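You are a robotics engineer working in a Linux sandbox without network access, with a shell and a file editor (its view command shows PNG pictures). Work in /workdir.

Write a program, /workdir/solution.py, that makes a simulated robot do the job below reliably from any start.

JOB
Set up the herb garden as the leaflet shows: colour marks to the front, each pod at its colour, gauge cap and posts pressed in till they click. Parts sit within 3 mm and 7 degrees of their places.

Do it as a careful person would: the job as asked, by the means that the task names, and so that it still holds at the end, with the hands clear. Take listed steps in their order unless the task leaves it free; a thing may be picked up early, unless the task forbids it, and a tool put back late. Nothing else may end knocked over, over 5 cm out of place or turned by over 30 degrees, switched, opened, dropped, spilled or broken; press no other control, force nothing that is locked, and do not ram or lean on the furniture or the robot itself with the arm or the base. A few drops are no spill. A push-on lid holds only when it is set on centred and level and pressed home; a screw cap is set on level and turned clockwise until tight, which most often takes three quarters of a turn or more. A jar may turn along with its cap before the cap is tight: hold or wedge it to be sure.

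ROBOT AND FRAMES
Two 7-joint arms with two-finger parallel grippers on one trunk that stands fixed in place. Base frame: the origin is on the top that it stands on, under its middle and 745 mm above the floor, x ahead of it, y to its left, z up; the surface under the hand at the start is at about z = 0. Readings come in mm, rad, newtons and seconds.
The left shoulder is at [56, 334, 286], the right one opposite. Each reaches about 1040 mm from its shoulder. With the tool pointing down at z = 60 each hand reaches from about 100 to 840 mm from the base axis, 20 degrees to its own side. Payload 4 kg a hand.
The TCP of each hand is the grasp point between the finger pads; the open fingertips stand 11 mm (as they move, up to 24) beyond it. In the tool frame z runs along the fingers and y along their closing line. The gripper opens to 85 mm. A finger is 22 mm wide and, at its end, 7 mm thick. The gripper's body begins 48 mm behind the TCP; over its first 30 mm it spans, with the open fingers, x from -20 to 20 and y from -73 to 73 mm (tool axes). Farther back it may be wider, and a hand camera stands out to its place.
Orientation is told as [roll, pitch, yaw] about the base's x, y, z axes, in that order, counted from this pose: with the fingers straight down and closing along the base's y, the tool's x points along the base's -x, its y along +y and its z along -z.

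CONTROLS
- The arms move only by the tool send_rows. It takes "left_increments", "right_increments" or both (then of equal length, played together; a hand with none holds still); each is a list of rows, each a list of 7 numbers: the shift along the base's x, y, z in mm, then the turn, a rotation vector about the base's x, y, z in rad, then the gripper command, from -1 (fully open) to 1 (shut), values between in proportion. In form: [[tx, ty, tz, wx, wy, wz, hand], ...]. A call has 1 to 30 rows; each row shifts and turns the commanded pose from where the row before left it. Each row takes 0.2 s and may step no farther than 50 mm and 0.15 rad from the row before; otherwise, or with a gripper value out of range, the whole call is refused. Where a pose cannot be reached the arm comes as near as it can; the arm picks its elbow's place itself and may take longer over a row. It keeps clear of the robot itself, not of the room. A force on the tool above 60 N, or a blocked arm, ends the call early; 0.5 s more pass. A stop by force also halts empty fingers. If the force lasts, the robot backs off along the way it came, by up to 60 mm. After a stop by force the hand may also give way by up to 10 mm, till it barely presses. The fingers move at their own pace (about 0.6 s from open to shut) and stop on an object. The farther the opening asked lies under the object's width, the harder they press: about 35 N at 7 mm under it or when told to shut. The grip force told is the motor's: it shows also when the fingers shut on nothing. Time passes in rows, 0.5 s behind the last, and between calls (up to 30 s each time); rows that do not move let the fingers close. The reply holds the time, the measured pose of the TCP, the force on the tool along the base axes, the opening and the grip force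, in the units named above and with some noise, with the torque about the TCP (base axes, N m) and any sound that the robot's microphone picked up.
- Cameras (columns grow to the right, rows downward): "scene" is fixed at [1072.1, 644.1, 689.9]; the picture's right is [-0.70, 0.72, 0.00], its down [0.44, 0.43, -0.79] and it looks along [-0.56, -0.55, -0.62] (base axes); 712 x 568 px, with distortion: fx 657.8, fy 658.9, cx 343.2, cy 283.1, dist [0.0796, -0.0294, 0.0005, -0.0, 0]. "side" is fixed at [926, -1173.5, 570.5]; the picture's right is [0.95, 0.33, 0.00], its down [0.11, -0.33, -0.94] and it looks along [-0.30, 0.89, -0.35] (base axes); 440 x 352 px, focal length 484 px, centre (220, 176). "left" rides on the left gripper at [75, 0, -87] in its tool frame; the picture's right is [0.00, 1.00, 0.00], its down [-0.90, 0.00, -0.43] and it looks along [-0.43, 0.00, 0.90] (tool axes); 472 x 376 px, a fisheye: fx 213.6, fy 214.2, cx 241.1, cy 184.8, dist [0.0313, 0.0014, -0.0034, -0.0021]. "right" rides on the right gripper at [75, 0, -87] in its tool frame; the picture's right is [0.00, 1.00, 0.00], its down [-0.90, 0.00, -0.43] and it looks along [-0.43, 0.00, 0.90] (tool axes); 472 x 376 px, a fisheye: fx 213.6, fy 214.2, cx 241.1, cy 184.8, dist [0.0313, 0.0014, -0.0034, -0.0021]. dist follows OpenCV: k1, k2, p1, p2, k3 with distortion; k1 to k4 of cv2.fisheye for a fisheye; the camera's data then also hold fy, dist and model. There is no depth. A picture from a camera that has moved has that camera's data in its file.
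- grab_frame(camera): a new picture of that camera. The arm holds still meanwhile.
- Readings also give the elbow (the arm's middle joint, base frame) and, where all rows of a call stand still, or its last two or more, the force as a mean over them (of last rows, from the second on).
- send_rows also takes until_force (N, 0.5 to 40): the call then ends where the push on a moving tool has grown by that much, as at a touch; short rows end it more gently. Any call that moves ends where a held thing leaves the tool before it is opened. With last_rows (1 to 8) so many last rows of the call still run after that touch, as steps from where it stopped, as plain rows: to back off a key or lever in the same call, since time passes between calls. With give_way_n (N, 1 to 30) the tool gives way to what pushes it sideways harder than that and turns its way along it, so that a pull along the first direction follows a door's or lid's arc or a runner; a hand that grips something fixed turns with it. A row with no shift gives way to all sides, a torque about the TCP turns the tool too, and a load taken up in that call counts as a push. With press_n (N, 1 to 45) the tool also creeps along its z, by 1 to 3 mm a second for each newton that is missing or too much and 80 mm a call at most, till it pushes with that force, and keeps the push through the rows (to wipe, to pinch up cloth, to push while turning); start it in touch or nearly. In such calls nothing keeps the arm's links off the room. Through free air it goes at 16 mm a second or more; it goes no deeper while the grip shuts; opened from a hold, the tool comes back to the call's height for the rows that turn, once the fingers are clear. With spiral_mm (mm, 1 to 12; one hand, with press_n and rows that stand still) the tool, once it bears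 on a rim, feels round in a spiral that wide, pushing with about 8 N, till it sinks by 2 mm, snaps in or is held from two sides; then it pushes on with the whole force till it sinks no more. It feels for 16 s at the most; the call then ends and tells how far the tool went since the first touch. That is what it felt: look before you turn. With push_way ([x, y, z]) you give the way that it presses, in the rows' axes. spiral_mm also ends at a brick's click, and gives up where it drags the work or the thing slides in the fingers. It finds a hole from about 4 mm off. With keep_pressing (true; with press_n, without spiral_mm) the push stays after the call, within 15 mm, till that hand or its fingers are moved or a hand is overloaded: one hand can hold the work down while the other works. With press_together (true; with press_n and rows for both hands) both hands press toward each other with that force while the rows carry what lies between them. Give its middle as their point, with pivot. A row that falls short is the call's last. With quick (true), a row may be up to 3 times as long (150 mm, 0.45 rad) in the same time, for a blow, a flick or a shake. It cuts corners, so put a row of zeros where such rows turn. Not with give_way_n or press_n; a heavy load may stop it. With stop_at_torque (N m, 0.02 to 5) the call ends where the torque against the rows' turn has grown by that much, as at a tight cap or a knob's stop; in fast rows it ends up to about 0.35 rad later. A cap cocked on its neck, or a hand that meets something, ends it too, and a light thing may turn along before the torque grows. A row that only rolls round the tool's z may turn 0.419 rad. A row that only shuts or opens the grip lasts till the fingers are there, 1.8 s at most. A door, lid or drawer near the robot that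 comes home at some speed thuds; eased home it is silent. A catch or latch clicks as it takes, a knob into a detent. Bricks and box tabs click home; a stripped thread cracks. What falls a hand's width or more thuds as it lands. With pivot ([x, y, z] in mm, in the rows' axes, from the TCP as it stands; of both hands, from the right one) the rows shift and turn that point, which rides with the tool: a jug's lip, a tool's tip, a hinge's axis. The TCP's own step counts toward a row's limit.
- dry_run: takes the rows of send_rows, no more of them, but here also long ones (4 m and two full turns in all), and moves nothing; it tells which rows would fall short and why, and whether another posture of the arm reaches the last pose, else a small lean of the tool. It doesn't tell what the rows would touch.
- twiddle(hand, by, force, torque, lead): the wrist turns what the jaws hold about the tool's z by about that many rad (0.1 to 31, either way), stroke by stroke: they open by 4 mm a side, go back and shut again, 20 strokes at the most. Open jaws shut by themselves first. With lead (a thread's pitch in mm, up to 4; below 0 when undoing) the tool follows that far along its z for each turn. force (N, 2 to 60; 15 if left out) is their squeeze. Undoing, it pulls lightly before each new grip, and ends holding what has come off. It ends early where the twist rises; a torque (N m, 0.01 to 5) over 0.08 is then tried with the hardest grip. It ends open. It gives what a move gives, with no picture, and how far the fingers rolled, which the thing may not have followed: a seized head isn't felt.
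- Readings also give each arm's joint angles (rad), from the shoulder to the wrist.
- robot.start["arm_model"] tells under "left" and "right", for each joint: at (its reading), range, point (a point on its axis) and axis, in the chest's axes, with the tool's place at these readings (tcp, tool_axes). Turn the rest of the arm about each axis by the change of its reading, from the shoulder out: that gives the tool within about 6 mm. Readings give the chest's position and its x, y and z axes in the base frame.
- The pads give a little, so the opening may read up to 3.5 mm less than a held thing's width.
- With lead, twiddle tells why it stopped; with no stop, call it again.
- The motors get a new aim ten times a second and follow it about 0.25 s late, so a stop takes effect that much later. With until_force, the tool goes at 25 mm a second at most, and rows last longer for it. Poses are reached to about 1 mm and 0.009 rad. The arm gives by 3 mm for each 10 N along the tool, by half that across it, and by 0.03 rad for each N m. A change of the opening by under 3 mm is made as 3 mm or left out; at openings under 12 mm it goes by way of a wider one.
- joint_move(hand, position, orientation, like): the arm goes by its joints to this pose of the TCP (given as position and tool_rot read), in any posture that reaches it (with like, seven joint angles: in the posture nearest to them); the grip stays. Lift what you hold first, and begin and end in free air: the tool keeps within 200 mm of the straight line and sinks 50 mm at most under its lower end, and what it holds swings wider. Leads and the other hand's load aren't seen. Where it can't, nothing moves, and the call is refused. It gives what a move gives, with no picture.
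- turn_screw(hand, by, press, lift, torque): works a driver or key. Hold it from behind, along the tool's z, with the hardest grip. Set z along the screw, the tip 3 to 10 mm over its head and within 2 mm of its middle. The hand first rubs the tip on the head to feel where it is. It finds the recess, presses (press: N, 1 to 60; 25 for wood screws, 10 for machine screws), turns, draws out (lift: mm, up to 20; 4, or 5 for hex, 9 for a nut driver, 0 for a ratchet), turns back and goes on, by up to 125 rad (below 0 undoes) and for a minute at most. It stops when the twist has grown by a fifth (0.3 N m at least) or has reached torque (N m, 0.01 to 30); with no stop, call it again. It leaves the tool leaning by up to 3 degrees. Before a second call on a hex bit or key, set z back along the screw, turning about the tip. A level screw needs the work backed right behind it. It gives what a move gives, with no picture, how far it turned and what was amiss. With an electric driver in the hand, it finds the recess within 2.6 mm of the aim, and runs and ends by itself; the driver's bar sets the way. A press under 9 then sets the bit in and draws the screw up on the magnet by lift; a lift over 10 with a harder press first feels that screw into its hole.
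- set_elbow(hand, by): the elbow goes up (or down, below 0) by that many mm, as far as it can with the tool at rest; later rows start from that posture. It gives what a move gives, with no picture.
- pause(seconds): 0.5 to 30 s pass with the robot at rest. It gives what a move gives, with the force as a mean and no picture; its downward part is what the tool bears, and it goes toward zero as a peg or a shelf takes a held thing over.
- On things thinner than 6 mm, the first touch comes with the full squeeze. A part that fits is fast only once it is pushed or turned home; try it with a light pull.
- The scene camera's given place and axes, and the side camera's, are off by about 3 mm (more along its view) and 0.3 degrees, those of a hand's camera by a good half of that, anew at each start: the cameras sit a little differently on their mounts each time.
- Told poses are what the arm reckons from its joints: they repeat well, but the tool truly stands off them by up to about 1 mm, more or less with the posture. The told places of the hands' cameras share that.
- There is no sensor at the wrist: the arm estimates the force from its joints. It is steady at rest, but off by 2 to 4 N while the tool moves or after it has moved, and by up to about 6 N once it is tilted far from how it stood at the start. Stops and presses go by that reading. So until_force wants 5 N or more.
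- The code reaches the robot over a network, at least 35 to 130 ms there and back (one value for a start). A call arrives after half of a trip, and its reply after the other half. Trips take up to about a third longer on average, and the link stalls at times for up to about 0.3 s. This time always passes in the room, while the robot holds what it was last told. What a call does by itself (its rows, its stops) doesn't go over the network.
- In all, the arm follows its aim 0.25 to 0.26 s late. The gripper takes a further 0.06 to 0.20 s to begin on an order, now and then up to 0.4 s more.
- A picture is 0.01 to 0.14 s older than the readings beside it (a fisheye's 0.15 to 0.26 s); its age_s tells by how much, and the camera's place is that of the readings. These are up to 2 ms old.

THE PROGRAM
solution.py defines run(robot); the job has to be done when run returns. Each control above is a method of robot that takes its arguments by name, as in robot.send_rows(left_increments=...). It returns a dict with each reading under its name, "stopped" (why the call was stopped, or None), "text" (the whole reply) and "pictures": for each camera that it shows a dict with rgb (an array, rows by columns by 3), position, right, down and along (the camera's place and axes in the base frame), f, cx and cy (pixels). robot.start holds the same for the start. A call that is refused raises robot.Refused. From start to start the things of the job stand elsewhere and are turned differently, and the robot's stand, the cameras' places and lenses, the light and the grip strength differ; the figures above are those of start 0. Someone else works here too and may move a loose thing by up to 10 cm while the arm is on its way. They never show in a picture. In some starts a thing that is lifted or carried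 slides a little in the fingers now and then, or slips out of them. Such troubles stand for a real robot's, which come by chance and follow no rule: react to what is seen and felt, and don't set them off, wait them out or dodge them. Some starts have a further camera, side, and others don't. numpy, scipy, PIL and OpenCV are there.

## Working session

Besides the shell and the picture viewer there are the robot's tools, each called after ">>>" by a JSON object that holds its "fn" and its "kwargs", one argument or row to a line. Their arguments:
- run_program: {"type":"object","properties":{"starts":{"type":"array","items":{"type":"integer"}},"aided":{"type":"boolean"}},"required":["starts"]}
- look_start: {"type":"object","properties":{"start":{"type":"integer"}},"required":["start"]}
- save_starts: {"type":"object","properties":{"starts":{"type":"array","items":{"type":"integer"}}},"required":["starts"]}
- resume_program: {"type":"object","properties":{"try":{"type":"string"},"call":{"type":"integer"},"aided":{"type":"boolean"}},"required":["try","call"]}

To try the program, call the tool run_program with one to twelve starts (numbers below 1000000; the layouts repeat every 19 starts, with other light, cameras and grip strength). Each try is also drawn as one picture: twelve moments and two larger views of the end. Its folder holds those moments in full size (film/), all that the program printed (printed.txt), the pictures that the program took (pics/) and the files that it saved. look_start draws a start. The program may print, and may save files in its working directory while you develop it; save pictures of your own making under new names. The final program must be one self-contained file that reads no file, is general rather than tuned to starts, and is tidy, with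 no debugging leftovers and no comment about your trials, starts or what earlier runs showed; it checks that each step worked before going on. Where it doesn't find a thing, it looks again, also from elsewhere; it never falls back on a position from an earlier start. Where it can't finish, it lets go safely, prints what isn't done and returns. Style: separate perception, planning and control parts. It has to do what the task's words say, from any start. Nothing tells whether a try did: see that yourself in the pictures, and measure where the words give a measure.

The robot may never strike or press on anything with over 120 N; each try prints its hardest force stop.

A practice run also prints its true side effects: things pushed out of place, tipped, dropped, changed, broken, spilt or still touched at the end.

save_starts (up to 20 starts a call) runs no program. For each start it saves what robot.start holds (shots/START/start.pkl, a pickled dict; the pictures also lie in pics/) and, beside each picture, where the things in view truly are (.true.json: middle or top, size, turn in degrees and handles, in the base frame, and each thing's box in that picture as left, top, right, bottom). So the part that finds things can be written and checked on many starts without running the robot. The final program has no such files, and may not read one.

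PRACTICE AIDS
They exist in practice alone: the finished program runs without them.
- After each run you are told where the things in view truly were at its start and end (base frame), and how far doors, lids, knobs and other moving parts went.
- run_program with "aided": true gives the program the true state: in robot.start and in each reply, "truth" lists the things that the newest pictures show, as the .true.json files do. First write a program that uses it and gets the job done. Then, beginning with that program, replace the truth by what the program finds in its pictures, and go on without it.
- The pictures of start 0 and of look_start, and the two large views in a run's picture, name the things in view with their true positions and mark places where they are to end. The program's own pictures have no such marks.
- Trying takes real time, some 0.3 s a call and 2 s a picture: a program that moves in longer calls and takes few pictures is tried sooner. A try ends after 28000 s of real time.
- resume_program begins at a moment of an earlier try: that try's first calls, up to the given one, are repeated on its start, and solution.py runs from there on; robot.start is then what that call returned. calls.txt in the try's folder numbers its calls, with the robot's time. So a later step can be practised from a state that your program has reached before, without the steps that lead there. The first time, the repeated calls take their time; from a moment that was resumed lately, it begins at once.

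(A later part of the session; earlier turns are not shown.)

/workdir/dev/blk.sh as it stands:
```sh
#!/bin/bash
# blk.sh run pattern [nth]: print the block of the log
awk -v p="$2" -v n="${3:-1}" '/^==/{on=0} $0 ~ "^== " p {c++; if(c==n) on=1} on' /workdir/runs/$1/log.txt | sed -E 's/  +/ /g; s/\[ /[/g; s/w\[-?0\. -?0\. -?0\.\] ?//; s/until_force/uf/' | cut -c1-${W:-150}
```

>>> {"fn": "run_program", "kwargs": {
  "starts": [26,35,11,12,14,15,17,18,19,20,21,8],
  "aided": true
}}

```text
start 26: the program ran to its end; ended at 531 s after 424 calls; force stops 0; side effects: none; picture: runs/012_start26/film.png
truly, at the start (base frame, mm): herb garden tank middle [526.0, 151.0, 35.0], turned 13.0 degrees; planting deck middle [491.0, -243.0, 24.0], turned -179.0 degrees; level float middle [385.0, 448.0, 51.0], turned 89.0 degrees; pod basket middle [640.0, 369.0, 27.0], turned 89.0 degrees; basil pod middle [514.0, 446.0, 31.0], turned 89.0 degrees; pod dome middle [643.0, 519.0, 26.0], turned 89.0 degrees; pod basket middle [580.0, 348.0, 27.0], turned -98.0 degrees; chive pod middle [642.0, 444.0, 31.0], turned 89.0 degrees; pod dome middle [579.0, 520.0, 26.0], turned 89.0 degrees; pod basket middle [512.0, 371.0, 27.0], turned 89.0 degrees; dill pod middle [450.0, 447.0, 31.0], turned 89.0 degrees; pod dome middle [515.0, 521.0, 26.0], turned 89.0 degrees; pod basket middle [448.0, 372.0, 27.0], turned 89.0 degrees; chilli pod middle [578.0, 445.0, 31.0], turned 89.0 degrees; pod dome middle [451.0, 522.0, 26.0], turned 89.0 degrees; grow lamp middle [516.0, -128.0, 28.0], turned -179.0 degrees
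truly, at the end (base frame, mm): herb garden tank middle [527.0, 152.0, 35.0], turned 13.0 degrees; planting deck middle [527.0, 152.0, 74.0], turned 13.0 degrees; level float middle [527.0, 152.0, 53.0], turned 42.0 degrees; pod basket middle [481.0, 141.0, 61.0], turned 58.0 degrees; basil pod middle [427.0, 129.0, 68.0], turned 57.0 degrees; pod dome middle [426.0, 129.0, 92.0], turned 72.0 degrees; pod basket middle [426.0, 129.0, 61.0], turned -131.0 degrees; chive pod middle [482.0, 141.0, 68.0], turned 72.0 degrees; pod dome middle [481.0, 141.0, 92.0], turned 87.0 degrees; pod basket middle [572.0, 163.0, 61.0], turned 70.0 degrees; dill pod middle [573.0, 161.0, 68.0], turned 40.0 degrees; pod dome middle [572.0, 163.0, 92.0], turned 88.0 degrees; pod basket middle [628.0, 175.0, 61.0], turned 57.0 degrees; chilli pod middle [629.0, 176.0, 68.0], turned 56.0 degrees; pod dome middle [629.0, 175.0, 92.0], turned 57.0 degrees; grow lamp middle [527.0, 151.0, 225.0], turned -167.0 degrees
t531.0 Not sure: no click was heard from the cap.

start 35: the program ran to its end; ended at 587 s after 471 calls; force stops 0; side effects: none; picture: runs/012_start35/film.png
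truly, at the start (base frame, mm): herb garden tank middle [370.0, -380.0, 35.0], turned 135.0 degrees; planting deck middle [88.0, -629.0, 24.0], turned 134.0 degrees; level float middle [523.0, -25.0, 51.0], turned 47.0 degrees; pod basket middle [660.0, -255.0, 27.0], turned 47.0 degrees; basil pod middle [617.0, -113.0, 31.0], turned 47.0 degrees; pod dome middle [762.0, -146.0, 26.0], turned 47.0 degrees; pod basket middle [613.0, -212.0, 27.0], turned 47.0 degrees; chive pod middle [711.0, -200.0, 31.0], turned 47.0 degrees; pod dome middle [715.0, -102.0, 26.0], turned 47.0 degrees; pod basket middle [578.0, -156.0, 27.0], turned -64.0 degrees; dill pod middle [570.0, -70.0, 31.0], turned 47.0 degrees; pod dome middle [668.0, -58.0, 26.0], turned 47.0 degrees; pod basket middle [519.0, -124.0, 27.0], turned 47.0 degrees; chilli pod middle [664.0, -157.0, 31.0], turned 47.0 degrees; pod dome middle [622.0, -15.0, 26.0], turned 47.0 degrees; grow lamp middle [190.0, -569.0, 28.0], turned 134.0 degrees
truly, at the end (base frame, mm): herb garden tank middle [372.0, -381.0, 35.0], turned 135.0 degrees; planting deck middle [372.0, -380.0, 74.0], turned 135.0 degrees; level float middle [371.0, -381.0, 53.0], turned 3.0 degrees; pod basket middle [407.0, -413.0, 61.0], turned -7.0 degrees; basil pod middle [445.0, -453.0, 68.0], turned 19.0 degrees; pod dome middle [298.0, -307.0, 92.0], turned 154.0 degrees; pod basket middle [446.0, -453.0, 61.0], turned 20.0 degrees; chive pod middle [406.0, -413.0, 68.0], turned 9.0 degrees; pod dome middle [407.0, -413.0, 92.0], turned 12.0 degrees; pod basket middle [339.0, -347.0, 61.0], turned -122.0 degrees; dill pod middle [339.0, -347.0, 68.0], turned 19.0 degrees; pod dome middle [340.0, -347.0, 92.0], turned 15.0 degrees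; pod basket middle [298.0, -307.0, 61.0], turned 19.0 degrees; chilli pod middle [298.0, -308.0, 68.0], turned 64.0 degrees; pod dome middle [446.0, -453.0, 92.0], turned 3.0 degrees; grow lamp middle [371.0, -380.0, 225.0], turned 135.0 degrees
t63.6 Setback: the deck slipped out of the fingers.
t395.4 Setback: the dome is not where it was.
t586.9 The herb garden is set up.

start 11: the program ran to its end; ended at 512 s after 424 calls; force stops 0; side effects: none; picture: runs/012_start11/film.png
truly, at the start (base frame, mm): herb garden tank middle [520.0, -17.0, 35.0], turned -147.0 degrees; planting deck middle [501.0, -366.0, 24.0], turned -178.0 degrees; level float middle [392.0, 327.0, 51.0], turned 93.0 degrees; pod basket middle [653.0, 267.0, 27.0], turned 93.0 degrees; basil pod middle [521.0, 335.0, 31.0], turned 93.0 degrees; pod dome middle [644.0, 417.0, 26.0], turned 93.0 degrees; pod basket middle [589.0, 263.0, 27.0], turned 93.0 degrees; chive pod middle [648.0, 342.0, 31.0], turned 93.0 degrees; pod dome middle [580.0, 413.0, 26.0], turned 93.0 degrees; pod basket middle [525.0, 260.0, 27.0], turned 93.0 degrees; dill pod middle [457.0, 331.0, 31.0], turned 93.0 degrees; pod dome middle [516.0, 410.0, 26.0], turned 93.0 degrees; pod basket middle [461.0, 256.0, 27.0], turned 93.0 degrees; chilli pod middle [584.0, 338.0, 31.0], turned 93.0 degrees; pod dome middle [452.0, 406.0, 26.0], turned 93.0 degrees; grow lamp middle [524.0, -249.0, 28.0], turned -178.0 degrees
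truly, at the end (base frame, mm): herb garden tank middle [520.0, -18.0, 35.0], turned -148.0 degrees; planting deck middle [520.0, -18.0, 74.0], turned -147.0 degrees; level float middle [521.0, -17.0, 53.0], turned 51.0 degrees; pod basket middle [607.0, 38.0, 61.0], turned 63.0 degrees; basil pod middle [608.0, 38.0, 68.0], turned 78.0 degrees; pod dome middle [607.0, 38.0, 92.0], turned 81.0 degrees; pod basket middle [481.0, -43.0, 61.0], turned 51.0 degrees; chive pod middle [560.0, 8.0, 68.0], turned 81.0 degrees; pod dome middle [560.0, 7.0, 92.0], turned 96.0 degrees; pod basket middle [560.0, 7.0, 61.0], turned 96.0 degrees; dill pod middle [480.0, -42.0, 68.0], turned 50.0 degrees; pod dome middle [481.0, -43.0, 92.0], turned 96.0 degrees; pod basket middle [433.0, -74.0, 61.0], turned 67.0 degrees; chilli pod middle [432.0, -74.0, 68.0], turned 51.0 degrees; pod dome middle [433.0, -74.0, 92.0], turned 5.0 degrees; grow lamp middle [519.0, -17.0, 225.0], turned -148.0 degrees
t162.6 Setback: the basket is not where it was.
t511.7 The herb garden is set up.

start 12: the program ran to its end; ended at 504 s after 409 calls; force stops 0; side effects: none; picture: runs/012_start12/film.png
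truly, at the start (base frame, mm): herb garden tank middle [527.0, -27.0, 35.0], turned 144.0 degrees; planting deck middle [467.0, -398.0, 24.0], turned 178.0 degrees; level float middle [389.0, 323.0, 51.0], turned 94.0 degrees; pod basket middle [650.0, 265.0, 27.0], turned 94.0 degrees; basil pod middle [518.0, 331.0, 31.0], turned 94.0 degrees; pod dome middle [640.0, 414.0, 26.0], turned 94.0 degrees; pod basket middle [587.0, 261.0, 27.0], turned 94.0 degrees; chive pod middle [645.0, 340.0, 31.0], turned 94.0 degrees; pod dome middle [577.0, 410.0, 26.0], turned 94.0 degrees; pod basket middle [523.0, 256.0, 27.0], turned 94.0 degrees; dill pod middle [454.0, 327.0, 31.0], turned 94.0 degrees; pod dome middle [513.0, 406.0, 26.0], turned 94.0 degrees; pod basket middle [459.0, 252.0, 27.0], turned 94.0 degrees; chilli pod middle [582.0, 335.0, 31.0], turned 94.0 degrees; pod dome middle [449.0, 402.0, 26.0], turned 94.0 degrees; grow lamp middle [500.0, -284.0, 28.0], turned 178.0 degrees
truly, at the end (base frame, mm): herb garden tank middle [520.0, -33.0, 35.0], turned 145.0 degrees; planting deck middle [520.0, -34.0, 74.0], turned 145.0 degrees; level float middle [519.0, -33.0, 53.0], turned 59.0 degrees; pod basket middle [604.0, -93.0, 61.0], turned 62.0 degrees; basil pod middle [605.0, -94.0, 68.0], turned 61.0 degrees; pod dome middle [605.0, -93.0, 92.0], turned 44.0 degrees; pod basket middle [558.0, -61.0, 61.0], turned 60.0 degrees; chive pod middle [557.0, -62.0, 68.0], turned 59.0 degrees; pod dome middle [558.0, -61.0, 92.0], turned 44.0 degrees; pod basket middle [482.0, -6.0, 61.0], turned 62.0 degrees; dill pod middle [482.0, -8.0, 68.0], turned 61.0 degrees; pod dome middle [482.0, -6.0, 92.0], turned 42.0 degrees; pod basket middle [436.0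, 26.0, 61.0], turned 86.0 degrees; chilli pod middle [435.0, 26.0, 68.0], turned 56.0 degrees; pod dome middle [436.0, 26.0, 92.0], turned 108.0 degrees; grow lamp middle [520.0, -34.0, 225.0], turned 145.0 degrees
t503.6 The herb garden is set up.

start 14: the program ran to its end; ended at 518 s after 410 calls; force stops 0; side effects: none; picture: runs/012_start14/film.png
truly, at the start (base frame, mm): herb garden tank middle [526.0, -20.0, 35.0], turned 12.0 degrees; planting deck middle [482.0, -393.0, 24.0], turned 179.0 degrees; level float middle [400.0, 342.0, 51.0], turned 86.0 degrees; pod basket middle [651.0, 250.0, 27.0], turned 86.0 degrees; basil pod middle [528.0, 333.0, 31.0], turned 86.0 degrees; pod dome middle [661.0, 400.0, 26.0], turned 86.0 degrees; pod basket middle [587.0, 254.0, 27.0], turned 86.0 degrees; chive pod middle [656.0, 325.0, 31.0], turned 86.0 degrees; pod dome middle [597.0, 404.0, 26.0], turned 86.0 degrees; pod basket middle [523.0, 259.0, 27.0], turned 86.0 degrees; dill pod middle [464.0, 338.0, 31.0], turned 86.0 degrees; pod dome middle [533.0, 408.0, 26.0], turned 86.0 degrees; pod basket middle [452.0, 272.0, 27.0], turned -179.0 degrees; chilli pod middle [592.0, 329.0, 31.0], turned 86.0 degrees; pod dome middle [466.0, 433.0, 26.0], turned -171.0 degrees; grow lamp middle [512.0, -278.0, 28.0], turned 179.0 degrees
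truly, at the end (base frame, mm): herb garden tank middle [520.0, -24.0, 35.0], turned 12.0 degrees; planting deck middle [520.0, -24.0, 74.0], turned 12.0 degrees; level float middle [519.0, -24.0, 53.0], turned 53.0 degrees; pod basket middle [418.0, -46.0, 61.0], turned 52.0 degrees; basil pod middle [418.0, -45.0, 68.0], turned 52.0 degrees; pod dome middle [418.0, -46.0, 92.0], turned 69.0 degrees; pod basket middle [473.0, -34.0, 61.0], turned 67.0 degrees; chive pod middle [473.0, -33.0, 68.0], turned 68.0 degrees; pod dome middle [474.0, -34.0, 92.0], turned 84.0 degrees; pod basket middle [566.0, -15.0, 61.0], turned 68.0 degrees; dill pod middle [565.0, -14.0, 68.0], turned 39.0 degrees; pod dome middle [566.0, -15.0, 92.0], turned 84.0 degrees; pod basket middle [621.0, -2.0, 61.0], turned 146.0 degrees; chilli pod middle [620.0, -2.0, 68.0], turned 52.0 degrees; pod dome middle [621.0, -2.0, 92.0], turned 140.0 degrees; grow lamp middle [520.0, -24.0, 225.0], turned -168.0 degrees
t518.4 The herb garden is set up.

start 15: the program ran to its end; ended at 543 s after 404 calls; force stops 0; side effects: none; picture: runs/012_start15/film.png
truly, at the start (base frame, mm): herb garden tank middle [552.0, 26.0, 35.0], turned 94.0 degrees; planting deck middle [479.0, -385.0, 24.0], turned -179.0 degrees; level float middle [393.0, 339.0, 51.0], turned 91.0 degrees; pod basket middle [651.0, 266.0, 27.0], turned 91.0 degrees; basil pod middle [522.0, 340.0, 31.0], turned 91.0 degrees; pod dome middle [650.0, 416.0, 26.0], turned 91.0 degrees; pod basket middle [587.0, 266.0, 27.0], turned 91.0 degrees; chive pod middle [650.0, 341.0, 31.0], turned 91.0 degrees; pod dome middle [586.0, 416.0, 26.0], turned 91.0 degrees; pod basket middle [523.0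, 265.0, 27.0], turned 91.0 degrees; dill pod middle [458.0, 339.0, 31.0], turned 91.0 degrees; pod dome middle [522.0, 415.0, 26.0], turned 91.0 degrees; pod basket middle [459.0, 264.0, 27.0], turned 91.0 degrees; chilli pod middle [586.0, 341.0, 31.0], turned 91.0 degrees; pod dome middle [458.0, 414.0, 26.0], turned 91.0 degrees; grow lamp middle [505.0, -270.0, 28.0], turned -179.0 degrees
truly, at the end (base frame, mm): herb garden tank middle [550.0, 26.0, 35.0], turned 93.0 degrees; planting deck middle [549.0, 26.0, 74.0], turned 93.0 degrees; level float middle [550.0, 26.0, 53.0], turned 63.0 degrees; pod basket middle [555.0, -78.0, 61.0], turned 62.0 degrees; basil pod middle [554.0, -78.0, 68.0], turned 47.0 degrees; pod dome middle [555.0, -78.0, 92.0], turned 33.0 degrees; pod basket middle [552.0, -20.0, 61.0], turned 38.0 degrees; chive pod middle [551.0, -20.0, 68.0], turned 34.0 degrees; pod dome middle [552.0, -20.0, 92.0], turned 16.0 degrees; pod basket middle [547.0, 74.0, 61.0], turned 41.0 degrees; dill pod middle [545.0, 74.0, 68.0], turned 71.0 degrees; pod dome middle [547.0, 74.0, 92.0], turned 16.0 degrees; pod basket middle [544.0, 131.0, 61.0], turned 63.0 degrees; chilli pod middle [544.0, 131.0, 68.0], turned 64.0 degrees; pod dome middle [544.0, 131.0, 92.0], turned 49.0 degrees; grow lamp middle [550.0, 25.0, 225.0], turned -87.0 degrees
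t542.6 The herb garden is set up.

start 17: the program ran to its end; ended at 546 s after 408 calls; force stops 0; side effects: none; picture: runs/012_start17/film.png
truly, at the start (base frame, mm): herb garden tank middle [493.0, -17.0, 35.0], turned 49.0 degrees; planting deck middle [481.0, -386.0, 24.0], turned 178.0 degrees; level float middle [393.0, 329.0, 51.0], turned 96.0 degrees; pod basket middle [656.0, 279.0, 27.0], turned 96.0 degrees; basil pod middle [522.0, 341.0, 31.0], turned 96.0 degrees; pod dome middle [642.0, 428.0, 26.0], turned 96.0 degrees; pod basket middle [592.0, 273.0, 27.0], turned 96.0 degrees; chive pod middle [649.0, 354.0, 31.0], turned 96.0 degrees; pod dome middle [578.0, 422.0, 26.0], turned 96.0 degrees; pod basket middle [529.0, 267.0, 27.0], turned 96.0 degrees; dill pod middle [458.0, 335.0, 31.0], turned 96.0 degrees; pod dome middle [514.0, 416.0, 26.0], turned 96.0 degrees; pod basket middle [465.0, 260.0, 27.0], turned 96.0 degrees; chilli pod middle [585.0, 347.0, 31.0], turned 96.0 degrees; pod dome middle [451.0, 410.0, 26.0], turned 96.0 degrees; grow lamp middle [536.0, -247.0, 28.0], turned 5.0 degrees
truly, at the end (base frame, mm): herb garden tank middle [491.0, -14.0, 35.0], turned 48.0 degrees; planting deck middle [492.0, -13.0, 74.0], turned 48.0 degrees; level float middle [491.0, -14.0, 53.0], turned 54.0 degrees; pod basket middle [460.0, -47.0, 61.0], turned 10.0 degrees; basil pod middle [423.0, -91.0, 68.0], turned 8.0 degrees; pod dome middle [422.0, -90.0, 92.0], turned -12.0 degrees; pod basket middle [524.0, 21.0, 61.0], turned 69.0 degrees; chive pod middle [461.0, -47.0, 68.0], turned 9.0 degrees; pod dome middle [460.0, -47.0, 92.0], turned -20.0 degrees; pod basket middle [422.0,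 -90.0, 61.0], turned 54.0 degrees; dill pod middle [523.0, 22.0, 68.0], turned 54.0 degrees; pod dome middle [524.0, 21.0, 92.0], turned 114.0 degrees; pod basket middle [562.0, 63.0, 61.0], turned 83.0 degrees; chilli pod middle [562.0, 64.0, 68.0], turned 68.0 degrees; pod dome middle [562.0, 63.0, 92.0], turned 83.0 degrees; grow lamp middle [491.0, -13.0, 225.0], turned 48.0 degrees
t545.6 The herb garden is set up.

start 18: the program ran to its end; ended at 516 s after 402 calls; force stops 0; side effects: none; picture: runs/012_start18/film.png
truly, at the start (base frame, mm): herb garden tank middle [524.0, -35.0, 35.0], turned -161.0 degrees; planting deck middle [488.0, -337.0, 24.0], turned 178.0 degrees; level float middle [397.0, 350.0, 51.0], turned 85.0 degrees; pod basket middle [647.0, 253.0, 27.0], turned 85.0 degrees; basil pod middle [526.0, 339.0, 31.0], turned 85.0 degrees; pod dome middle [659.0, 403.0, 26.0], turned 85.0 degrees; pod basket middle [583.0, 259.0, 27.0], turned 85.0 degrees; chive pod middle [653.0, 328.0, 31.0], turned 85.0 degrees; pod dome middle [596.0, 408.0, 26.0], turned 85.0 degrees; pod basket middle [519.0, 264.0, 27.0], turned 85.0 degrees; dill pod middle [462.0, 344.0, 31.0], turned 85.0 degrees; pod dome middle [532.0, 413.0, 26.0], turned 85.0 degrees; pod basket middle [451.0, 252.0, 27.0], turned 93.0 degrees; chilli pod middle [589.0, 333.0, 31.0], turned 85.0 degrees; pod dome middle [468.0, 419.0, 26.0], turned 85.0 degrees; grow lamp middle [521.0, -223.0, 28.0], turned 178.0 degrees
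truly, at the end (base frame, mm): herb garden tank middle [523.0, -38.0, 35.0], turned -161.0 degrees; planting deck middle [523.0, -37.0, 74.0], turned -161.0 degrees; level float middle [524.0, -37.0, 53.0], turned 44.0 degrees; pod basket middle [621.0, -3.0, 61.0], turned 57.0 degrees; basil pod middle [621.0, -3.0, 68.0], turned 57.0 degrees; pod dome middle [621.0, -3.0, 92.0], turned 75.0 degrees; pod basket middle [567.0, -21.0, 61.0], turned 71.0 degrees; chive pod middle [567.0, -22.0, 68.0], turned 74.0 degrees; pod dome middle [567.0, -21.0, 92.0], turned 91.0 degrees; pod basket middle [479.0, -53.0, 61.0], turned 59.0 degrees; dill pod middle [478.0, -53.0, 68.0], turned 30.0 degrees; pod dome middle [479.0, -53.0, 92.0], turned 90.0 degrees; pod basket middle [424.0, -72.0, 61.0], turned 65.0 degrees; chilli pod middle [423.0, -73.0, 68.0], turned 43.0 degrees; pod dome middle [424.0, -72.0, 92.0], turned 63.0 degrees; grow lamp middle [523.0, -37.0, 225.0], turned -161.0 degrees
t515.5 The herb garden is set up.

start 19: the program ran to its end; ended at 487 s after 395 calls; force stops 0; side effects: none; picture: runs/012_start19/film.png
truly, at the start (base frame, mm): herb garden tank middle [532.0, -9.0, 35.0], turned -165.0 degrees; planting deck middle [510.0, -363.0, 24.0], turned -176.0 degrees; level float middle [391.0, 339.0, 51.0], turned 93.0 degrees; pod basket middle [651.0, 279.0, 27.0], turned 93.0 degrees; basil pod middle [519.0, 346.0, 31.0], turned 93.0 degrees; pod dome middle [643.0, 428.0, 26.0], turned 93.0 degrees; pod basket middle [588.0, 275.0, 27.0], turned 93.0 degrees; chive pod middle [647.0, 353.0, 31.0], turned 93.0 degrees; pod dome middle [579.0, 425.0, 26.0], turned 93.0 degrees; pod basket middle [524.0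, 271.0, 27.0], turned 93.0 degrees; dill pod middle [455.0, 342.0, 31.0], turned 93.0 degrees; pod dome middle [515.0, 421.0, 26.0], turned 93.0 degrees; pod basket middle [460.0, 267.0, 27.0], turned 93.0 degrees; chilli pod middle [583.0, 350.0, 31.0], turned 93.0 degrees; pod dome middle [451.0, 417.0, 26.0], turned 93.0 degrees; grow lamp middle [529.0, -246.0, 28.0], turned -176.0 degrees
truly, at the end (base frame, mm): herb garden tank middle [533.0, -9.0, 35.0], turned -165.0 degrees; planting deck middle [533.0, -9.0, 74.0], turned -165.0 degrees; level float middle [533.0, -9.0, 53.0], turned 67.0 degrees; pod basket middle [633.0, 19.0, 61.0], turned 61.0 degrees; basil pod middle [633.0, 18.0, 68.0], turned 61.0 degrees; pod dome middle [633.0, 19.0, 92.0], turned 59.0 degrees; pod basket middle [578.0, 3.0, 61.0], turned 76.0 degrees; chive pod middle [578.0, 4.0, 68.0], turned 64.0 degrees; pod dome middle [577.0, 3.0, 92.0], turned 78.0 degrees; pod basket middle [487.0, -22.0, 61.0], turned 78.0 degrees; dill pod middle [486.0, -21.0, 68.0], turned 33.0 degrees; pod dome middle [486.0, -21.0, 92.0], turned 78.0 degrees; pod basket middle [432.0, -36.0, 61.0], turned 48.0 degrees; chilli pod middle [432.0, -35.0, 68.0], turned 48.0 degrees; pod dome middle [432.0, -36.0, 92.0], turned 48.0 degrees; grow lamp middle [532.0, -10.0, 225.0], turned -165.0 degrees
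t487.0 The herb garden is set up.

start 20: the program ran to its end; ended at 559 s after 426 calls; force stops 0; side effects: none; picture: runs/012_start20/film.png
truly, at the start (base frame, mm): herb garden tank middle [461.0, -50.0, 35.0], turned 66.0 degrees; planting deck middle [419.0, -448.0, 24.0], turned -176.0 degrees; level float middle [334.0, 298.0, 51.0], turned 91.0 degrees; pod basket middle [592.0, 228.0, 27.0], turned 91.0 degrees; basil pod middle [463.0, 301.0, 31.0], turned 91.0 degrees; pod dome middle [589.0, 378.0, 26.0], turned 91.0 degrees; pod basket middle [528.0, 227.0, 27.0], turned 91.0 degrees; chive pod middle [591.0, 303.0, 31.0], turned 91.0 degrees; pod dome middle [525.0, 377.0, 26.0], turned 91.0 degrees; pod basket middle [464.0, 226.0, 27.0], turned 91.0 degrees; dill pod middle [399.0, 300.0, 31.0], turned 91.0 degrees; pod dome middle [461.0, 376.0, 26.0], turned 91.0 degrees; pod basket middle [400.0, 225.0, 27.0], turned 91.0 degrees; chilli pod middle [527.0, 302.0, 31.0], turned 91.0 degrees; pod dome middle [397.0, 375.0, 26.0], turned 91.0 degrees; grow lamp middle [440.0, -331.0, 28.0], turned -176.0 degrees
truly, at the end (base frame, mm): herb garden tank middle [458.0, -47.0, 35.0], turned 66.0 degrees; planting deck middle [458.0, -48.0, 74.0], turned 66.0 degrees; level float middle [458.0, -47.0, 53.0], turned 51.0 degrees; pod basket middle [416.0, -143.0, 61.0], turned 51.0 degrees; basil pod middle [417.0, -143.0, 68.0], turned 21.0 degrees; pod dome middle [416.0, -143.0, 92.0], turned 6.0 degrees; pod basket middle [439.0, -91.0, 61.0], turned 7.0 degrees; chive pod middle [440.0, -90.0, 68.0], turned 7.0 degrees; pod dome middle [439.0, -91.0, 92.0], turned -10.0 degrees; pod basket middle [477.0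, -5.0, 61.0], turned 15.0 degrees; dill pod middle [477.0, -5.0, 68.0], turned 61.0 degrees; pod dome middle [476.0, -5.0, 92.0], turned -12.0 degrees; pod basket middle [501.0, 48.0, 61.0], turned 67.0 degrees; chilli pod middle [501.0, 48.0, 68.0], turned 67.0 degrees; pod dome middle [501.0, 48.0, 92.0], turned 22.0 degrees; grow lamp middle [458.0, -47.0, 225.0], turned -114.0 degrees
t225.2 Setback: the basket is not where it was.
t558.7 The herb garden is set up.

start 21: the program ran to its end; ended at 587 s after 462 calls; force stops 0; side effects: none; picture: runs/012_start21/film.png
truly, at the start (base frame, mm): herb garden tank middle [525.0, -80.0, 35.0], turned -89.0 degrees; planting deck middle [494.0, -478.0, 24.0], turned 177.0 degrees; level float middle [394.0, 253.0, 51.0], turned 89.0 degrees; pod basket middle [650.0, 175.0, 27.0], turned 89.0 degrees; basil pod middle [523.0, 251.0, 31.0], turned 89.0 degrees; pod dome middle [652.0, 325.0, 26.0], turned 89.0 degrees; pod basket middle [586.0, 176.0, 27.0], turned 89.0 degrees; chive pod middle [651.0, 250.0, 31.0], turned 89.0 degrees; pod dome middle [588.0, 326.0, 26.0], turned 89.0 degrees; pod basket middle [522.0, 177.0, 27.0], turned 89.0 degrees; dill pod middle [459.0, 252.0, 31.0], turned 89.0 degrees; pod dome middle [524.0, 326.0, 26.0], turned 89.0 degrees; pod basket middle [458.0, 177.0, 27.0], turned 89.0 degrees; chilli pod middle [587.0, 251.0, 31.0], turned 89.0 degrees; pod dome middle [460.0, 327.0, 26.0], turned 89.0 degrees; grow lamp middle [528.0, -365.0, 28.0], turned 177.0 degrees
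truly, at the end (base frame, mm): herb garden tank middle [518.0, -78.0, 35.0], turned -89.0 degrees; planting deck middle [518.0, -78.0, 74.0], turned -89.0 degrees; level float middle [518.0, -79.0, 53.0], turned 70.0 degrees; pod basket middle [517.0, 26.0, 61.0], turned 75.0 degrees; basil pod middle [517.0, 26.0, 68.0], turned 45.0 degrees; pod dome middle [517.0, 26.0, 92.0], turned 29.0 degrees; pod basket middle [517.0, -30.0, 61.0], turned 35.0 degrees; chive pod middle [517.0, -30.0, 68.0], turned 32.0 degrees; pod dome middle [517.0, -31.0, 92.0], turned 14.0 degrees; pod basket middle [520.0, -124.0, 61.0], turned 34.0 degrees; dill pod middle [520.0, -125.0, 68.0], turned 63.0 degrees; pod dome middle [520.0, -124.0, 92.0], turned 15.0 degrees; pod basket middle [519.0, -182.0, 61.0], turned -75.0 degrees; chilli pod middle [519.0, -182.0, 68.0], turned -114.0 degrees; pod dome middle [623.0, -137.0, 22.0], turned -108.0 degrees; grow lamp middle [519.0, -77.0, 225.0], turned -89.0 degrees
t151.3 Setback: the float cannot be set down as it is held.
t181.3 Setback: the cap is not where it was.
t587.2 The herb garden is set up.

start 8: the program ran to its end; ended at 513 s after 411 calls; force stops 0; side effects: none; picture: runs/012_start8/film.png
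truly, at the start (base frame, mm): herb garden tank middle [560.0, 64.0, 35.0], turned -83.0 degrees; planting deck middle [502.0, -315.0, 24.0], turned 178.0 degrees; level float middle [388.0, 389.0, 51.0], turned 89.0 degrees; pod basket middle [644.0, 311.0, 27.0], turned 89.0 degrees; basil pod middle [517.0, 388.0, 31.0], turned 89.0 degrees; pod dome middle [646.0, 461.0, 26.0], turned 89.0 degrees; pod basket middle [580.0, 312.0, 27.0], turned 89.0 degrees; chive pod middle [645.0, 386.0, 31.0], turned 89.0 degrees; pod dome middle [582.0, 462.0, 26.0], turned 89.0 degrees; pod basket middle [516.0, 313.0, 27.0], turned 89.0 degrees; dill pod middle [453.0, 389.0, 31.0], turned 89.0 degrees; pod dome middle [518.0, 463.0, 26.0], turned 89.0 degrees; pod basket middle [439.0, 312.0, 27.0], turned -109.0 degrees; chilli pod middle [581.0, 387.0, 31.0], turned 89.0 degrees; pod dome middle [454.0, 464.0, 26.0], turned 89.0 degrees; grow lamp middle [535.0, -202.0, 28.0], turned 178.0 degrees
truly, at the end (base frame, mm): herb garden tank middle [559.0, 63.0, 35.0], turned -82.0 degrees; planting deck middle [558.0, 64.0, 74.0], turned -82.0 degrees; level float middle [559.0, 64.0, 53.0], turned 52.0 degrees; pod basket middle [542.0, 167.0, 61.0], turned 68.0 degrees; basil pod middle [543.0, 167.0, 68.0], turned 54.0 degrees; pod dome middle [542.0, 167.0, 92.0], turned 33.0 degrees; pod basket middle [564.0, 16.0, 61.0], turned 68.0 degrees; chive pod middle [550.0, 110.0, 68.0], turned 39.0 degrees; pod dome middle [551.0, 111.0, 92.0], turned 33.0 degrees; pod basket middle [551.0, 111.0, 61.0], turned 39.0 degrees; dill pod middle [564.0, 17.0, 68.0], turned 38.0 degrees; pod dome middle [564.0, 16.0, 92.0], turned 27.0 degrees; pod basket middle [573.0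, -40.0, 61.0], turned -159.0 degrees; chilli pod middle [573.0, -40.0, 68.0], turned 55.0 degrees; pod dome middle [573.0, -40.0, 92.0], turned 44.0 degrees; grow lamp middle [558.0, 63.0, 225.0], turned -82.0 degrees
t513.2 The herb garden is set up.
```

```bash
cd /workdir && grep -n 'SLID\|ODD\|thud\|STOP\|spiral' runs/012_start*/log.txt | sed -E 's/runs.012_start//; s/.log.txt//; s/  +/ /g; s/\[ /[/g' | awk -F: '{k=$1 $3 $4; if(k!=p) print; p=k}' | cut -c1-170 | head -70
```

```text
11:86: #54 t78.1 r n3 d[0. 0. 0.] w[0. 0. 0.] {'press_n': 10, 'spiral_mm': 4} -> [520.5, -17.7, 94.7] F[-1.4 0.3 7.2] o25.9/31.4 STOP stopped in row 3 (right hand): it sa
11:166: ODD basket [590.0, 294.0, 27.0] yaw 93.0 tilt 0 true - belief [1. 30. 0.]
12:88: #57 t92.6 r n3 d[0. 0. 0.] w[0. 0. 0.] {'press_n': 10, 'spiral_mm': 4} -> [520.4, -30.8, 94.0] F[0.6 -1. 6.7] o25.2/31.7 {'the right tool went since the first touc
12:93: ODD tank [521.0, -31.0, 35.0] yaw 144.0 tilt 0 true - belief [-7. -3. -0.]
12:94: ODD deck [520.0, -30.0, 74.0] yaw 144.0 tilt 0 true - belief [-8. -2. -0.]
14:86: true held - belief, tool axes [0.6 -2.1 0.1] tilt 5 vs 0.1 SLID
14:90: #59 t101.0 r n3 d[0. 0. 0.] w[0. 0. 0.] {'press_n': 10, 'spiral_mm': 4} -> [520.0, -24.0, 93.6] F[1.8 0.7 5.7] o26.1/35.9 {'the right tool went since the first tou
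14:95: ODD tank [520.0, -24.0, 35.0] yaw 12.0 tilt 0 true - belief [-8. -4. -0.]
14:96: ODD deck [519.0, -24.0, 74.0] yaw 12.0 tilt 0 true - belief [-9. -4. -0.]
15:89: #58 t94.0 r n3 d[0. 0. 0.] w[0. 0. 0.] {'press_n': 10, 'spiral_mm': 4} -> [551.9, 23.9, 95.7] F[0.1 -0. 5.3] o25.2/39.5 STOP stopped in row 3 (right hand): it sank
15:450: #286 t383.2 l n3 d[0. 0. 0.] w[0. 0. 0.] {'press_n': 10, 'spiral_mm': 4} -> [553.5, -20.0, 96.7] F[-0.5 -0.6 6.3] o47.9/15.4 {'the left tool went since the first 
15:483: true held - belief, tool axes [0.5 0.2 -0.8] tilt 3 vs 0.5 SLID
15:487: #308 t423.5 l n3 d[0. 0. 0.] w[0. 0. 0.] {'press_n': 10, 'spiral_mm': 4} -> [546.6, 74.4, 97.3] F[-0.4 -0.5 5.9] o47.9/16.4 {'the left tool went since the first t
17:83: true held - belief, tool axes [0.8 -1. 0.3] tilt 5 vs 0.1 SLID
17:87: #56 t89.7 r n3 d[0. 0. 0.] w[0. 0. 0.] {'press_n': 10, 'spiral_mm': 4} -> [496.3, -17.0, 94.6] F[-3. 0.4 6. ] o26.0/38.8 STOP stopped in row 3 (right hand): it san
17:324: true held - belief, tool axes [0.4 -0.3 3.4] tilt 0 vs 0.4 SLID
17:457: #293 t401.6 l n3 d[0. 0. 0.] w[0. 0. 0.] {'press_n': 10, 'spiral_mm': 4} -> [460.9, -46.2, 95.5] F[0.1 0.4 8. ] o48.9/13.9 {'the left tool went since the first to
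17:462: ODD dome [422.0, -90.0, 92.0] yaw -12.0 tilt 0 true - belief [-5. 4. -0.]
17:463: ODD basket [422.0, -90.0, 61.0] yaw 54.0 tilt 0 true - belief [-5. 4. 0.]
18:89: #58 t97.1 r n3 d[0. 0. 0.] w[0. 0. 0.] {'press_n': 10, 'spiral_mm': 4} -> [523.7, -38.1, 93.8] F[-0.2 -1.4 6.2] o26.0/26.3 {'the right tool went since the first to
20:83: true held - belief, tool axes [2.2 -0.6 0.2] tilt 5 vs 0.6 SLID
20:87: #56 t86.3 r n3 d[0. 0. 0.] w[0. 0. 0.] {'press_n': 10, 'spiral_mm': 4} -> [457.7, -46.6, 95.0] F[0.6 -2.2 5. ] o25.1/42.0 STOP stopped in row 3 (right hand): it sa
20:255: ODD basket [476.0, 248.0, 27.0] yaw 91.0 tilt 0 true - belief [77. 23. 0.]
20:509: true held - belief, tool axes [-0.7 -0.3 3.5] tilt 1 vs 0.4 SLID
20:513: #324 t433.8 l n3 d[0. 0. 0.] w[0. 0. 0.] {'press_n': 10, 'spiral_mm': 4} -> [476.8, -3.8, 100.0] F[-0.9 0.3 7.3] o48.3/16.1 {'the left tool went since the first t
21:92: #62 t100.2 r n3 d[0. 0. 0.] w[0. 0. 0.] {'press_n': 10, 'spiral_mm': 4} -> [516.6, -77.2, 94.2] F[0.3 -1.7 6.2] o25.8/34.6 {'the right tool went since the first to
21:97: ODD tank [518.0, -78.0, 35.0] yaw -89.0 tilt 0 true - belief [-8. 2. -0.]
21:98: ODD deck [518.0, -77.0, 74.0] yaw -89.0 tilt 0 true - belief [-8. 3. -0.]
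21:132: #85 t139.6 l n3 d[0. 0. 0.] w[0. 0. 0.] {'press_n': 10, 'spiral_mm': 4} -> [523.8, -75.2, 189.3] F[-0.4 -0.4 7.7] o17.5/20.7 {'the left tool went since the first 
21:613: #398 t507.2 l n1 d[0. 0. 0.] w[0. 0. 0.] -> [517.0, 71.9, 209.3] F[-0.2 -0.1 1.6] o27.0/0.0 {'heard': 'thud'}
21:616: ODD dome [623.0, -137.0, 22.0] yaw -108.0 tilt 180 true - belief [102. -12. -70.]
21:675: true held - belief, tool axes [-2.4 -0.5 8.5] tilt 0 vs 0.6 SLID
26:86: true held - belief, tool axes [-0.9 -1.9 0.4] tilt 5 vs 0.2 SLID
26:90: #59 t111.7 r n3 d[0. 0. 0.] w[0. 0. 0.] {'press_n': 10, 'spiral_mm': 4} -> [528.1, 151.6, 94.5] F[-0.6 -1.3 8. ] o25.1/34.9 {'the right tool went since the first t
35:55: ODD dome [668.0, -58.0, 26.0] yaw 47.0 tilt 0 true - belief [46. -43. 0.]
35:62: #38 t63.6 r n3 d[0. 0. 25.] w[0. 0. 0.] -> [90.1, -628.7, 70.8] F[-1.8 0. -1.2] o17.3/0.0 STOP stopped in row 3 (right hand): the held thing left the tool; the com
35:68: ODD deck [90.0, -629.0, 24.0] yaw 135.0 tilt 0 true - belief [99. 99. 99.]
35:113: #74 t108.9 r n3 d[0. 0. 0.] w[0. 0. 0.] {'press_n': 10, 'spiral_mm': 4} -> [370.0, -382.0, 94.8] F[-1.7 -0.5 6.4] o25.9/31.9 STOP stopped in row 3 (right hand): i
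35:471: true held - belief, tool axes [1.6 0.5 0.5] tilt 10 vs 0.4 SLID
35:475: #304 t384.6 r n3 d[0. 0. 0.] w[0. 0. 0.] {'press_n': 10, 'spiral_mm': 4} -> [409.3, -415.9, 91.8] F[-2.6 -0. 6.5] o47.9/10.0 STOP stopped in row 3 (right hand): i
35:555: #367 t458.8 r n3 d[0. 0. 0.] w[0. 0. 0.] {'press_n': 10, 'spiral_mm': 4} -> [339.4, -347.0, 93.3] F[-1.4 0.3 7.8] o47.9/9.5 STOP stopped in row 3 (right hand): it
35:577: true held - belief, tool axes [-3. -1.1 6.2] tilt 0 vs 0.4 SLID
8:95: #66 t104.7 r n3 d[0. 0. 0.] w[0. 0. 0.] {'press_n': 10, 'spiral_mm': 4} -> [562.5, 65.1, 94.5] F[-0.1 -0.6 5. ] o26.0/36.5 STOP stopped in row 3 (right hand): it sa
8:422: true held - belief, tool axes [-2.2 -1.4 3.4] tilt 5 vs 0.1 SLID
8:426: #275 t351.6 l n3 d[0. 0. 0.] w[0. 0. 0.] {'press_n': 10, 'spiral_mm': 4} -> [545.7, 167.2, 105.1] F[1. 1.1 6.3] o48.0/13.6 STOP stopped in row 3 (left hand): it sa
```

```bash
cd /workdir && dev/blk.sh 012_start21 'dome' 4 | grep -v '^ pic'; dev/blk.sh 012_start21 'dome' 1 | grep -v '^ pic' | tail -9
```

```text
== dome 104.0 t463.8 cpu 41
 choose dome [461. 327. 4.] left pitch 0.2 cost 3.7
 #366 t467.6 l n14 d[-33.9 495.6 -50.4] w[-187. 49. -532.] -> [486.2, 370.9, 109.6] F[-0.7 -0.5 0.6] o84.7/0.0 
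 refine True dome edge 0.51 [461. 328.5 4. ] yaw -0.00 tilt [-0. 0.]
 #368 t469.1 l n4 d[-24.8 -41.2 -20. ] -> [461.2, 329.5, 89.1] F[-0.1 0.4 1.2] o62.7/0.1 
 refine True dome edge 0.46 [460.9 328.5 4. ] yaw -0.00 tilt [0. 0.]
 #370 t472.0 l n11 d[0. 0. -50.2] {'uf': 8.0} -> [461.6, 329.2, 38.9] F[-1.3 0.1 0.5] o62.7/0.0 
 #371 t473.1 l n1 d[0. 0. 0.] -> [461.8, 329.1, 38.9] F[-1.3 0.1 0.6] o47.5/10.2 
 #372 t474.3 l n3 d[0. 0. 25.] -> [461.5, 329.4, 63.8] F[-1.2 0.3 -0.2] o47.5/9.3 
 #373 t476.1 r n6 d[-58.8 -139.1 0. ] w[-0. -0. -400.] -> [373.4, -551.3, 366.3] F[0.3 -0.4 -1.2] o52.1/0.0 
 #375 t480.7 l n20 d[59.2 -510. 100.1] w[-0. 1. 791.] -> [520.9, -180.6, 164.1] F[-1.6 0.1 1.2] o47.1/8.2 
 true held - belief, tool axes [1.1 1. 0.6] tilt 0 vs 0.4
 true held - belief, tool axes [1.1 1. 0.6] tilt 0 vs 0.4
 held 0.55 moved [0.5 -0.2 0.3] [0. 2. 0.]
 garden True 0.87/0.80/297 [518.8 -77.8 0.2] yaw -89.13 tilt [0. 0.]
 #378 t482.5 l n3 d[-1.2 0.1 -21. ] w[9. -3. 10.] -> [519.1, -180.0, 143.0] F[-0.1 -0.3 1.3] o47.1/8.4 
 part in tank frame [103.6 -0.5 107.7] yaw 134.85 tilt [-2. -6.] 0.62
 #379 t484.6 l n8 d[0. 0. -39.7] {'uf': 5.0} -> [519.4, -180.7, 104.9] F[0.7 0.9 3.6] o47.9/11.3 
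 part in tank frame [104.3 -0.3 69.6] yaw 134.93 tilt [0. -2.] 0.0
 #380 t485.6 l n1 d[0. 0. 0.] -> [519.3, -180.7, 103.0] F[0.8 0.1 1.9] o58.5/0.1 
 #381 t486.9 l n4 d[0. 0. 54.] -> [519.3, -180.2, 157.0] F[-0.2 -0.4 0.1] o58.5/0.2 
 garden True 0.82/0.77/359 [519. -77.6 -0. ] yaw -89.18 tilt [-0. 0.]
 seated True edge [0.48, 0.21] 0.43/0.35/87 [104. -0.1 69.5] yaw 135.00 tilt [1. 2.]
 saved state 17 at call 383
 #324 t418.6 l n2 d[0.2 -0.9 0.6] -> [517.4, 27.6, 129.1] F[-1.3 -0.3 0.4] o47.5/9.2 
 part in tank frame [-103.7 0.1 99.3] yaw 30.09 tilt [6. -8.] 0.3
 #325 t420.7 l n7 d[0. 0. -31.3] {'uf': 5.0} -> [517.3, 27.3, 104.0] F[-0.4 0.3 0.6] o48.3/11.4 TOUCH 
 part in tank frame [-103.4 0. 74.2] yaw 30.09 tilt [6. -8.] 1.0
 #326 t421.6 l n1 d[0. 0. 0.] -> [517.3, 27.2, 104.1] F[-0.4 0.2 0.7] o57.8/0.1 
 #327 t423.0 l n4 d[0. 0. 54.] -> [517.3, 27.8, 159.0] F[0.5 1. 0.3] o57.8/0.1 
 garden True 0.76/0.73/564 [519.2 -77.4 0.4] yaw -89.29 tilt [0. 1.]
 seated True edge [0.39, 0.37] 0.40/0.19/93 [-104.1 -0.2 71.3] yaw 30.00 tilt [2. 3.]
 saved state 14 at call 329
```

```bash
cd /workdir && W=175 dev/blk.sh 012_start21 'post' 1 | grep -v '^ pic'; W=175 dev/blk.sh 012_start14 deck 1 | grep -v '^ pic' | tail -22
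```

```text
== post -148.5 t486.9 cpu 42
 choose post [395. 328. 4.] left pitch 0.0 cost 0.1
 #385 t491.9 l n19 d[-189.5 526.2 75.3] w[124. 138. 1031.] -> [329.5, 345.4, 232.1] F[-1.9 -0.1 1.4] o85.1/0.0 
 refine True post edge 0.52 [395.1 328. 4. ] yaw 0.00 tilt [1. 1.]
 #387 t493.3 l n4 d[65.1 -17.6 -10. ] w[1. 1. 0.] -> [395.2, 327.8, 222.1] F[-0.8 0.3 0.1] o31.5/0.0 
 refine True post edge 0.36 [395.2 328.3 4. ] yaw 0.00 tilt [-0. -0.]
 #389 t496.4 l n12 d[0. 0. -59.7] {'uf': 8.0} -> [395.3, 328.0, 162.3] F[-0.5 0.2 1.3] o31.5/0.1 
 #390 t497.5 l n1 d[0. 0. 0.] -> [395.3, 328.0, 162.4] F[-0.6 0.2 1.5] o17.9/25.5 
 #391 t498.7 l n3 d[0. 0. 25.] -> [394.8, 327.9, 187.3] F[-0.6 0.2 -1.5] o17.9/25.4 
 #393 t501.1 l n9 d[121.9 -257.3 99.5] w[-2. -5. -514.] -> [516.8, 70.1, 286.8] F[-0.8 0.7 -0.3] o17.9/25.6 
 held 0.63 moved [-0.1 -0.4 -0. ] [1. -1. 0.]
 garden True 0.74/0.51/505 [520.1 -77.6 0.2] yaw -89.22 tilt [0. 1.]
 #396 t503.3 l n4 d[-0.1 1. -36.6] -> [517.3, 71.5, 250.2] F[-0.7 0.7 0. ] o17.9/25.4 
 part in tank frame [-148.7 0.1 91.7] yaw 59.83 tilt [-4. -5.] 0.22
 #397 t506.1 l n10 d[0. 0. -45.2] {'uf': 8.0} -> [517.0, 71.9, 209.4] F[-0.3 -0.2 2. ] o17.9/25.5 TOUCH 
 part in tank frame [-149.1 -0.2 50.9] yaw 59.83 tilt [-4. -5.] 1.0
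 #398 t507.2 l n1 d[0. 0. 0.] -> [517.0, 71.9, 209.3] F[-0.2 -0.1 1.6] o27.0/0.0 {'heard': 'thud'}
 #399 t508.8 l n5 d[0. 0. 64.] -> [516.8, 71.4, 273.0] F[-0.3 0.4 0.8] o27.0/0.0 
 ODD dome [623.0, -137.0, 22.0] yaw -108.0 tilt 180 true - belief [102. -12. -70.]
 garden True 0.87/0.83/504 [519.1 -78. 0.3] yaw -89.25 tilt [0. 1.]
 #401 t510.1 l n1 d[0. 0. 0.] -> [516.8, 71.2, 273.4] F[-0.2 0.1 0.8] o0.0/27.5 
 #402 t511.2 l n3 d[0. 0. -12.] {'uf': 8.0} -> [517.0, 71.2, 261.2] F[-0.5 0. 2. ] o0.0/27.7 
 #403 t512.4 l n3 d[0. 0. -7.] -> [516.6, 71.5, 254.5] F[-0.9 -0.2 1.7] o0.0/28.1 
 #404 t513.5 l n3 d[0. 0. -7.] -> [517.8, 71.0, 253.0] F[-1.3 0.1 8.8] o0.0/24.2 
 #405 t514.6 l n3 d[0. 0. -7.] -> [519.0, 69.7, 252.6] F[-1.1 0.3 18.3] o0.0/24.6 
 #406 t515.8 l n3 d[0. 0. -7.] -> [516.9, 70.8, 251.6] F[-6.3 2.8 28.6] o0.0/25.0 {'heard': 'snap'}
 #407 t517.1 l n4 d[0. 0. 31.] -> [516.5, 71.8, 264.8] F[-1.4 -0.4 0.4] o0.0/27.7 
 #408 t518.1 l n2 d[0. 0. 25.] -> [516.7, 71.7, 289.9] F[-0.6 0.2 0.6] o0.0/27.8 
 saved state 18 at call 408
 held 0.94 moved [-0.1 0.4 0. ] [0. -0. 1.]
 garden True 0.91/0.72/447 [528.4 -19.7 0.2] yaw 11.87 tilt [-0. -0.]
 #51 t76.9 r n3 d[2.9 -1.4 -15.9] w[0. 0. -2.] -> [528.2, -19.6, 107.7] F[0.9 1. -1.3] o26.1/35.4 
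 #52 t77.9 r n2 d[-0.3 0.4 0.9] w[-0. 0. -4.] -> [528.3, -19.8, 109.2] F[1.2 1. -2.4] o26.1/35.2 
 #53 t78.9 r n2 d[-0.4 0.5 -0.1] w[0. -0. -4.] -> [527.9, -18.7, 108.7] F[0.4 0.6 -2.8] o26.1/35.2 
 #54 t79.9 r n2 d[-0.1 -0.3 0.2] w[0. 0. 5.] -> [527.8, -18.8, 109.2] F[1.5 0.8 -2.6] o26.1/35.2 
 #55 t80.9 r n2 d[0. -0.2 -0.1] w[-0. -0. -4.] -> [526.9, -18.9, 108.9] F[2.2 0.8 -2.7] o26.1/35.3 
 part in tank frame [-0.8 0.3 74.9] yaw -0.42 tilt [1. 2.] 1.57
 #56 t82.3 r n3 d[0. 0. -14.9] {'uf': 8.0} -> [527.4, -18.9, 99.6] F[0.3 0.9 -0.9] o26.1/35.5 TOUCH 
 part in tank frame [-0.3 0.3 65.6] yaw -0.30 tilt [1. -0.] 1.0
 true held - belief, tool axes [0.6 -2.1 0.1] tilt 5 vs 0.1 SLID
 true held - belief, tool axes [0.6 -2.1 0.1] tilt 5 vs 0.1 SLID
 held 0.66 moved [0.8 0.2 -0.3] [0. 73. -1.]
 #59 t101.0 r n3 d[0. 0. 0.] {'press_n': 10, 'spiral_mm': 4} -> [520.0, -24.0, 93.6] F[1.8 0.7 5.7] o26.1/35.9 {'the right tool went since the first touch': [-7.4, -5.1, -5.8]
 part in tank frame [-8.4 -2.7 59.8] yaw -0.37 tilt [-1. -63.] 
 #60 t102.8 r n1 d[0. 0. 0.] -> [519.7, -24.0, 93.5] F[2.7 0.7 -1.2] o35.1/0.0 
 #61 t104.0 r n3 d[0. 0. 36.] -> [513.9, -20.9, 124.8] F[0.7 1.2 -4.8] o35.1/0.2 
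 ODD tank [520.0, -24.0, 35.0] yaw 12.0 tilt 0 true - belief [-8. -4. -0.]
 ODD deck [519.0, -24.0, 74.0] yaw 12.0 tilt 0 true - belief [-9. -4. -0.]
 garden True 0.78/0.70/805 [522. -24.5 0.2] yaw 11.93 tilt [0. 0.]
 seated True edge [0.7, 0.65] 0.81/0.76/609 [-0.4 0.4 62.3] yaw 0.00 tilt [3. -2.]
 saved state 1 at call 63
```

```bash
cd /workdir && for r in runs/011_start* runs/012_start*; do r=${r#runs/}; echo -n "$r: "; W=400 dev/blk.sh $r deck 1 | grep -A1 "uf': 8.0\|spiral" | grep 'part in tank' | sed -E 's/ part in tank frame //; s/ yaw//; s/tilt //' | tr '\n' '|'; echo; done | cut -c1-170; grep -n 'pic' runs/012_start21/log.txt | tail -22 | awk '{print $3,$4,$5}' | tr '\n' ';'
```

```text
011_start10: [1. 0.4 65.9] 0.06 [-2. -2.] 1.0|[0.4 -1.4 60.2] -0.62 [-8. 30.] |
011_start13: [0.8 -1.1 70.4] -0.15 [0. 3.] 1.0|[-1. -1.2 60.6] 0.14 [16. -9.] |
011_start16: [-0.2 -0. 70.6] 0.01 [1. -1.] 1.0|[1.4 1.8 62.2] 0.01 [-11. -4.] |
011_start3: [0.3 0.4 65.3] -0.01 [-7. 1.] 1.0|[-1.9 0.9 60.7] -3.41 [20. 9.] |
011_start4: [0.3 0.2 62.2] -0.13 [-3. 1.] 0.0|
011_start5: [-0.3 -0.4 69.6] -0.34 [3. -0.] 1.0|[-2.5 -0.2 59.7] -1.26 [0. -7.] |
011_start6: [-0.7 -0.6 62.1] -0.06 [-0. 7.] 0.0|
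011_start7: [1. 0.9 66.5] 0.31 [-12. -2.] 1.0|[1.3 -0.4 59.8] 3.52 [16. 10.] |
011_start8: [-0.3 0.6 66.4] -0.08 [1. -1.] 1.0|[0.8 -0.9 60.2] 0.86 [-15. 22.] |
011_start9: [-0. -0.1 66.2] 0.35 [4. 9.] 1.0|[0.7 1.7 61.5] -0.08 [-28. -17.] |
012_start11: [-0.9 -0.2 65.7] -0.14 [10. -2.] 1.0|[1.8 1.8 60.7] 0.68 [-15. -3.] |
012_start12: [-0.5 -0.7 70. ] -0.18 [2. -3.] 1.0|[5. 6.2 59.6] -0.68 [-4. -6.] |
012_start14: [-0.3 0.3 65.6] -0.30 [1. -0.] 1.0|[-8.4 -2.7 59.8] -0.37 [-1. -63.] |
012_start15: [0.8 -1. 70.2] -0.15 [-2. -0.] 1.0|[-1.5 1.9 61.2] 0.04 [-2. 3.] |
012_start17: [0.3 -0.4 66.4] -0.14 [1. -3.] 1.0|[1.5 -1.5 61. ] 0.47 [19. -86.] |
012_start18: [0. -0.1 65.8] 0.10 [-10. 1.] 1.0|[1.2 3.2 60. ] 1.29 [-3. 11.] |
012_start19: [-0.3 -0.1 62.6] -0.13 [-1. 5.] 0.0|
012_start20: [-0.2 -0.5 66.1] -0.19 [9. -3.] 1.0|[1.1 3. 61. ] -0.91 [-10. -36.] |
012_start21: [0.2 -0.1 66.3] 0.10 [-10. -3.] 1.0|[-2.5 -7.8 60. ] -1.30 [-2. -1.] |
012_start26: [0.2 0.9 66.6] 0.20 [1. 2.] 1.0|[1.5 -0. 62.3] -1.78 [-1. 61.] |
012_start35: 
012_start8: [0. 0.6 65.3] 0.21 [-8. -2.] 1.0|[-0.9 1.9 60.1] -0.08 [-1. 19.] |
125 left #376;126 scene #377;127 left #382;128 scene #383;129 left #386;130 left #388;131 left #394;132 scene #395;133 left #400;134 right #412;135 right #414;136 right #421;137 scene #422;138 right #428;139 right #438;140 right #440;141 right #446;142 scene #447;143 right #450;144 scene #451;145 right #460;146 scene #461;
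```

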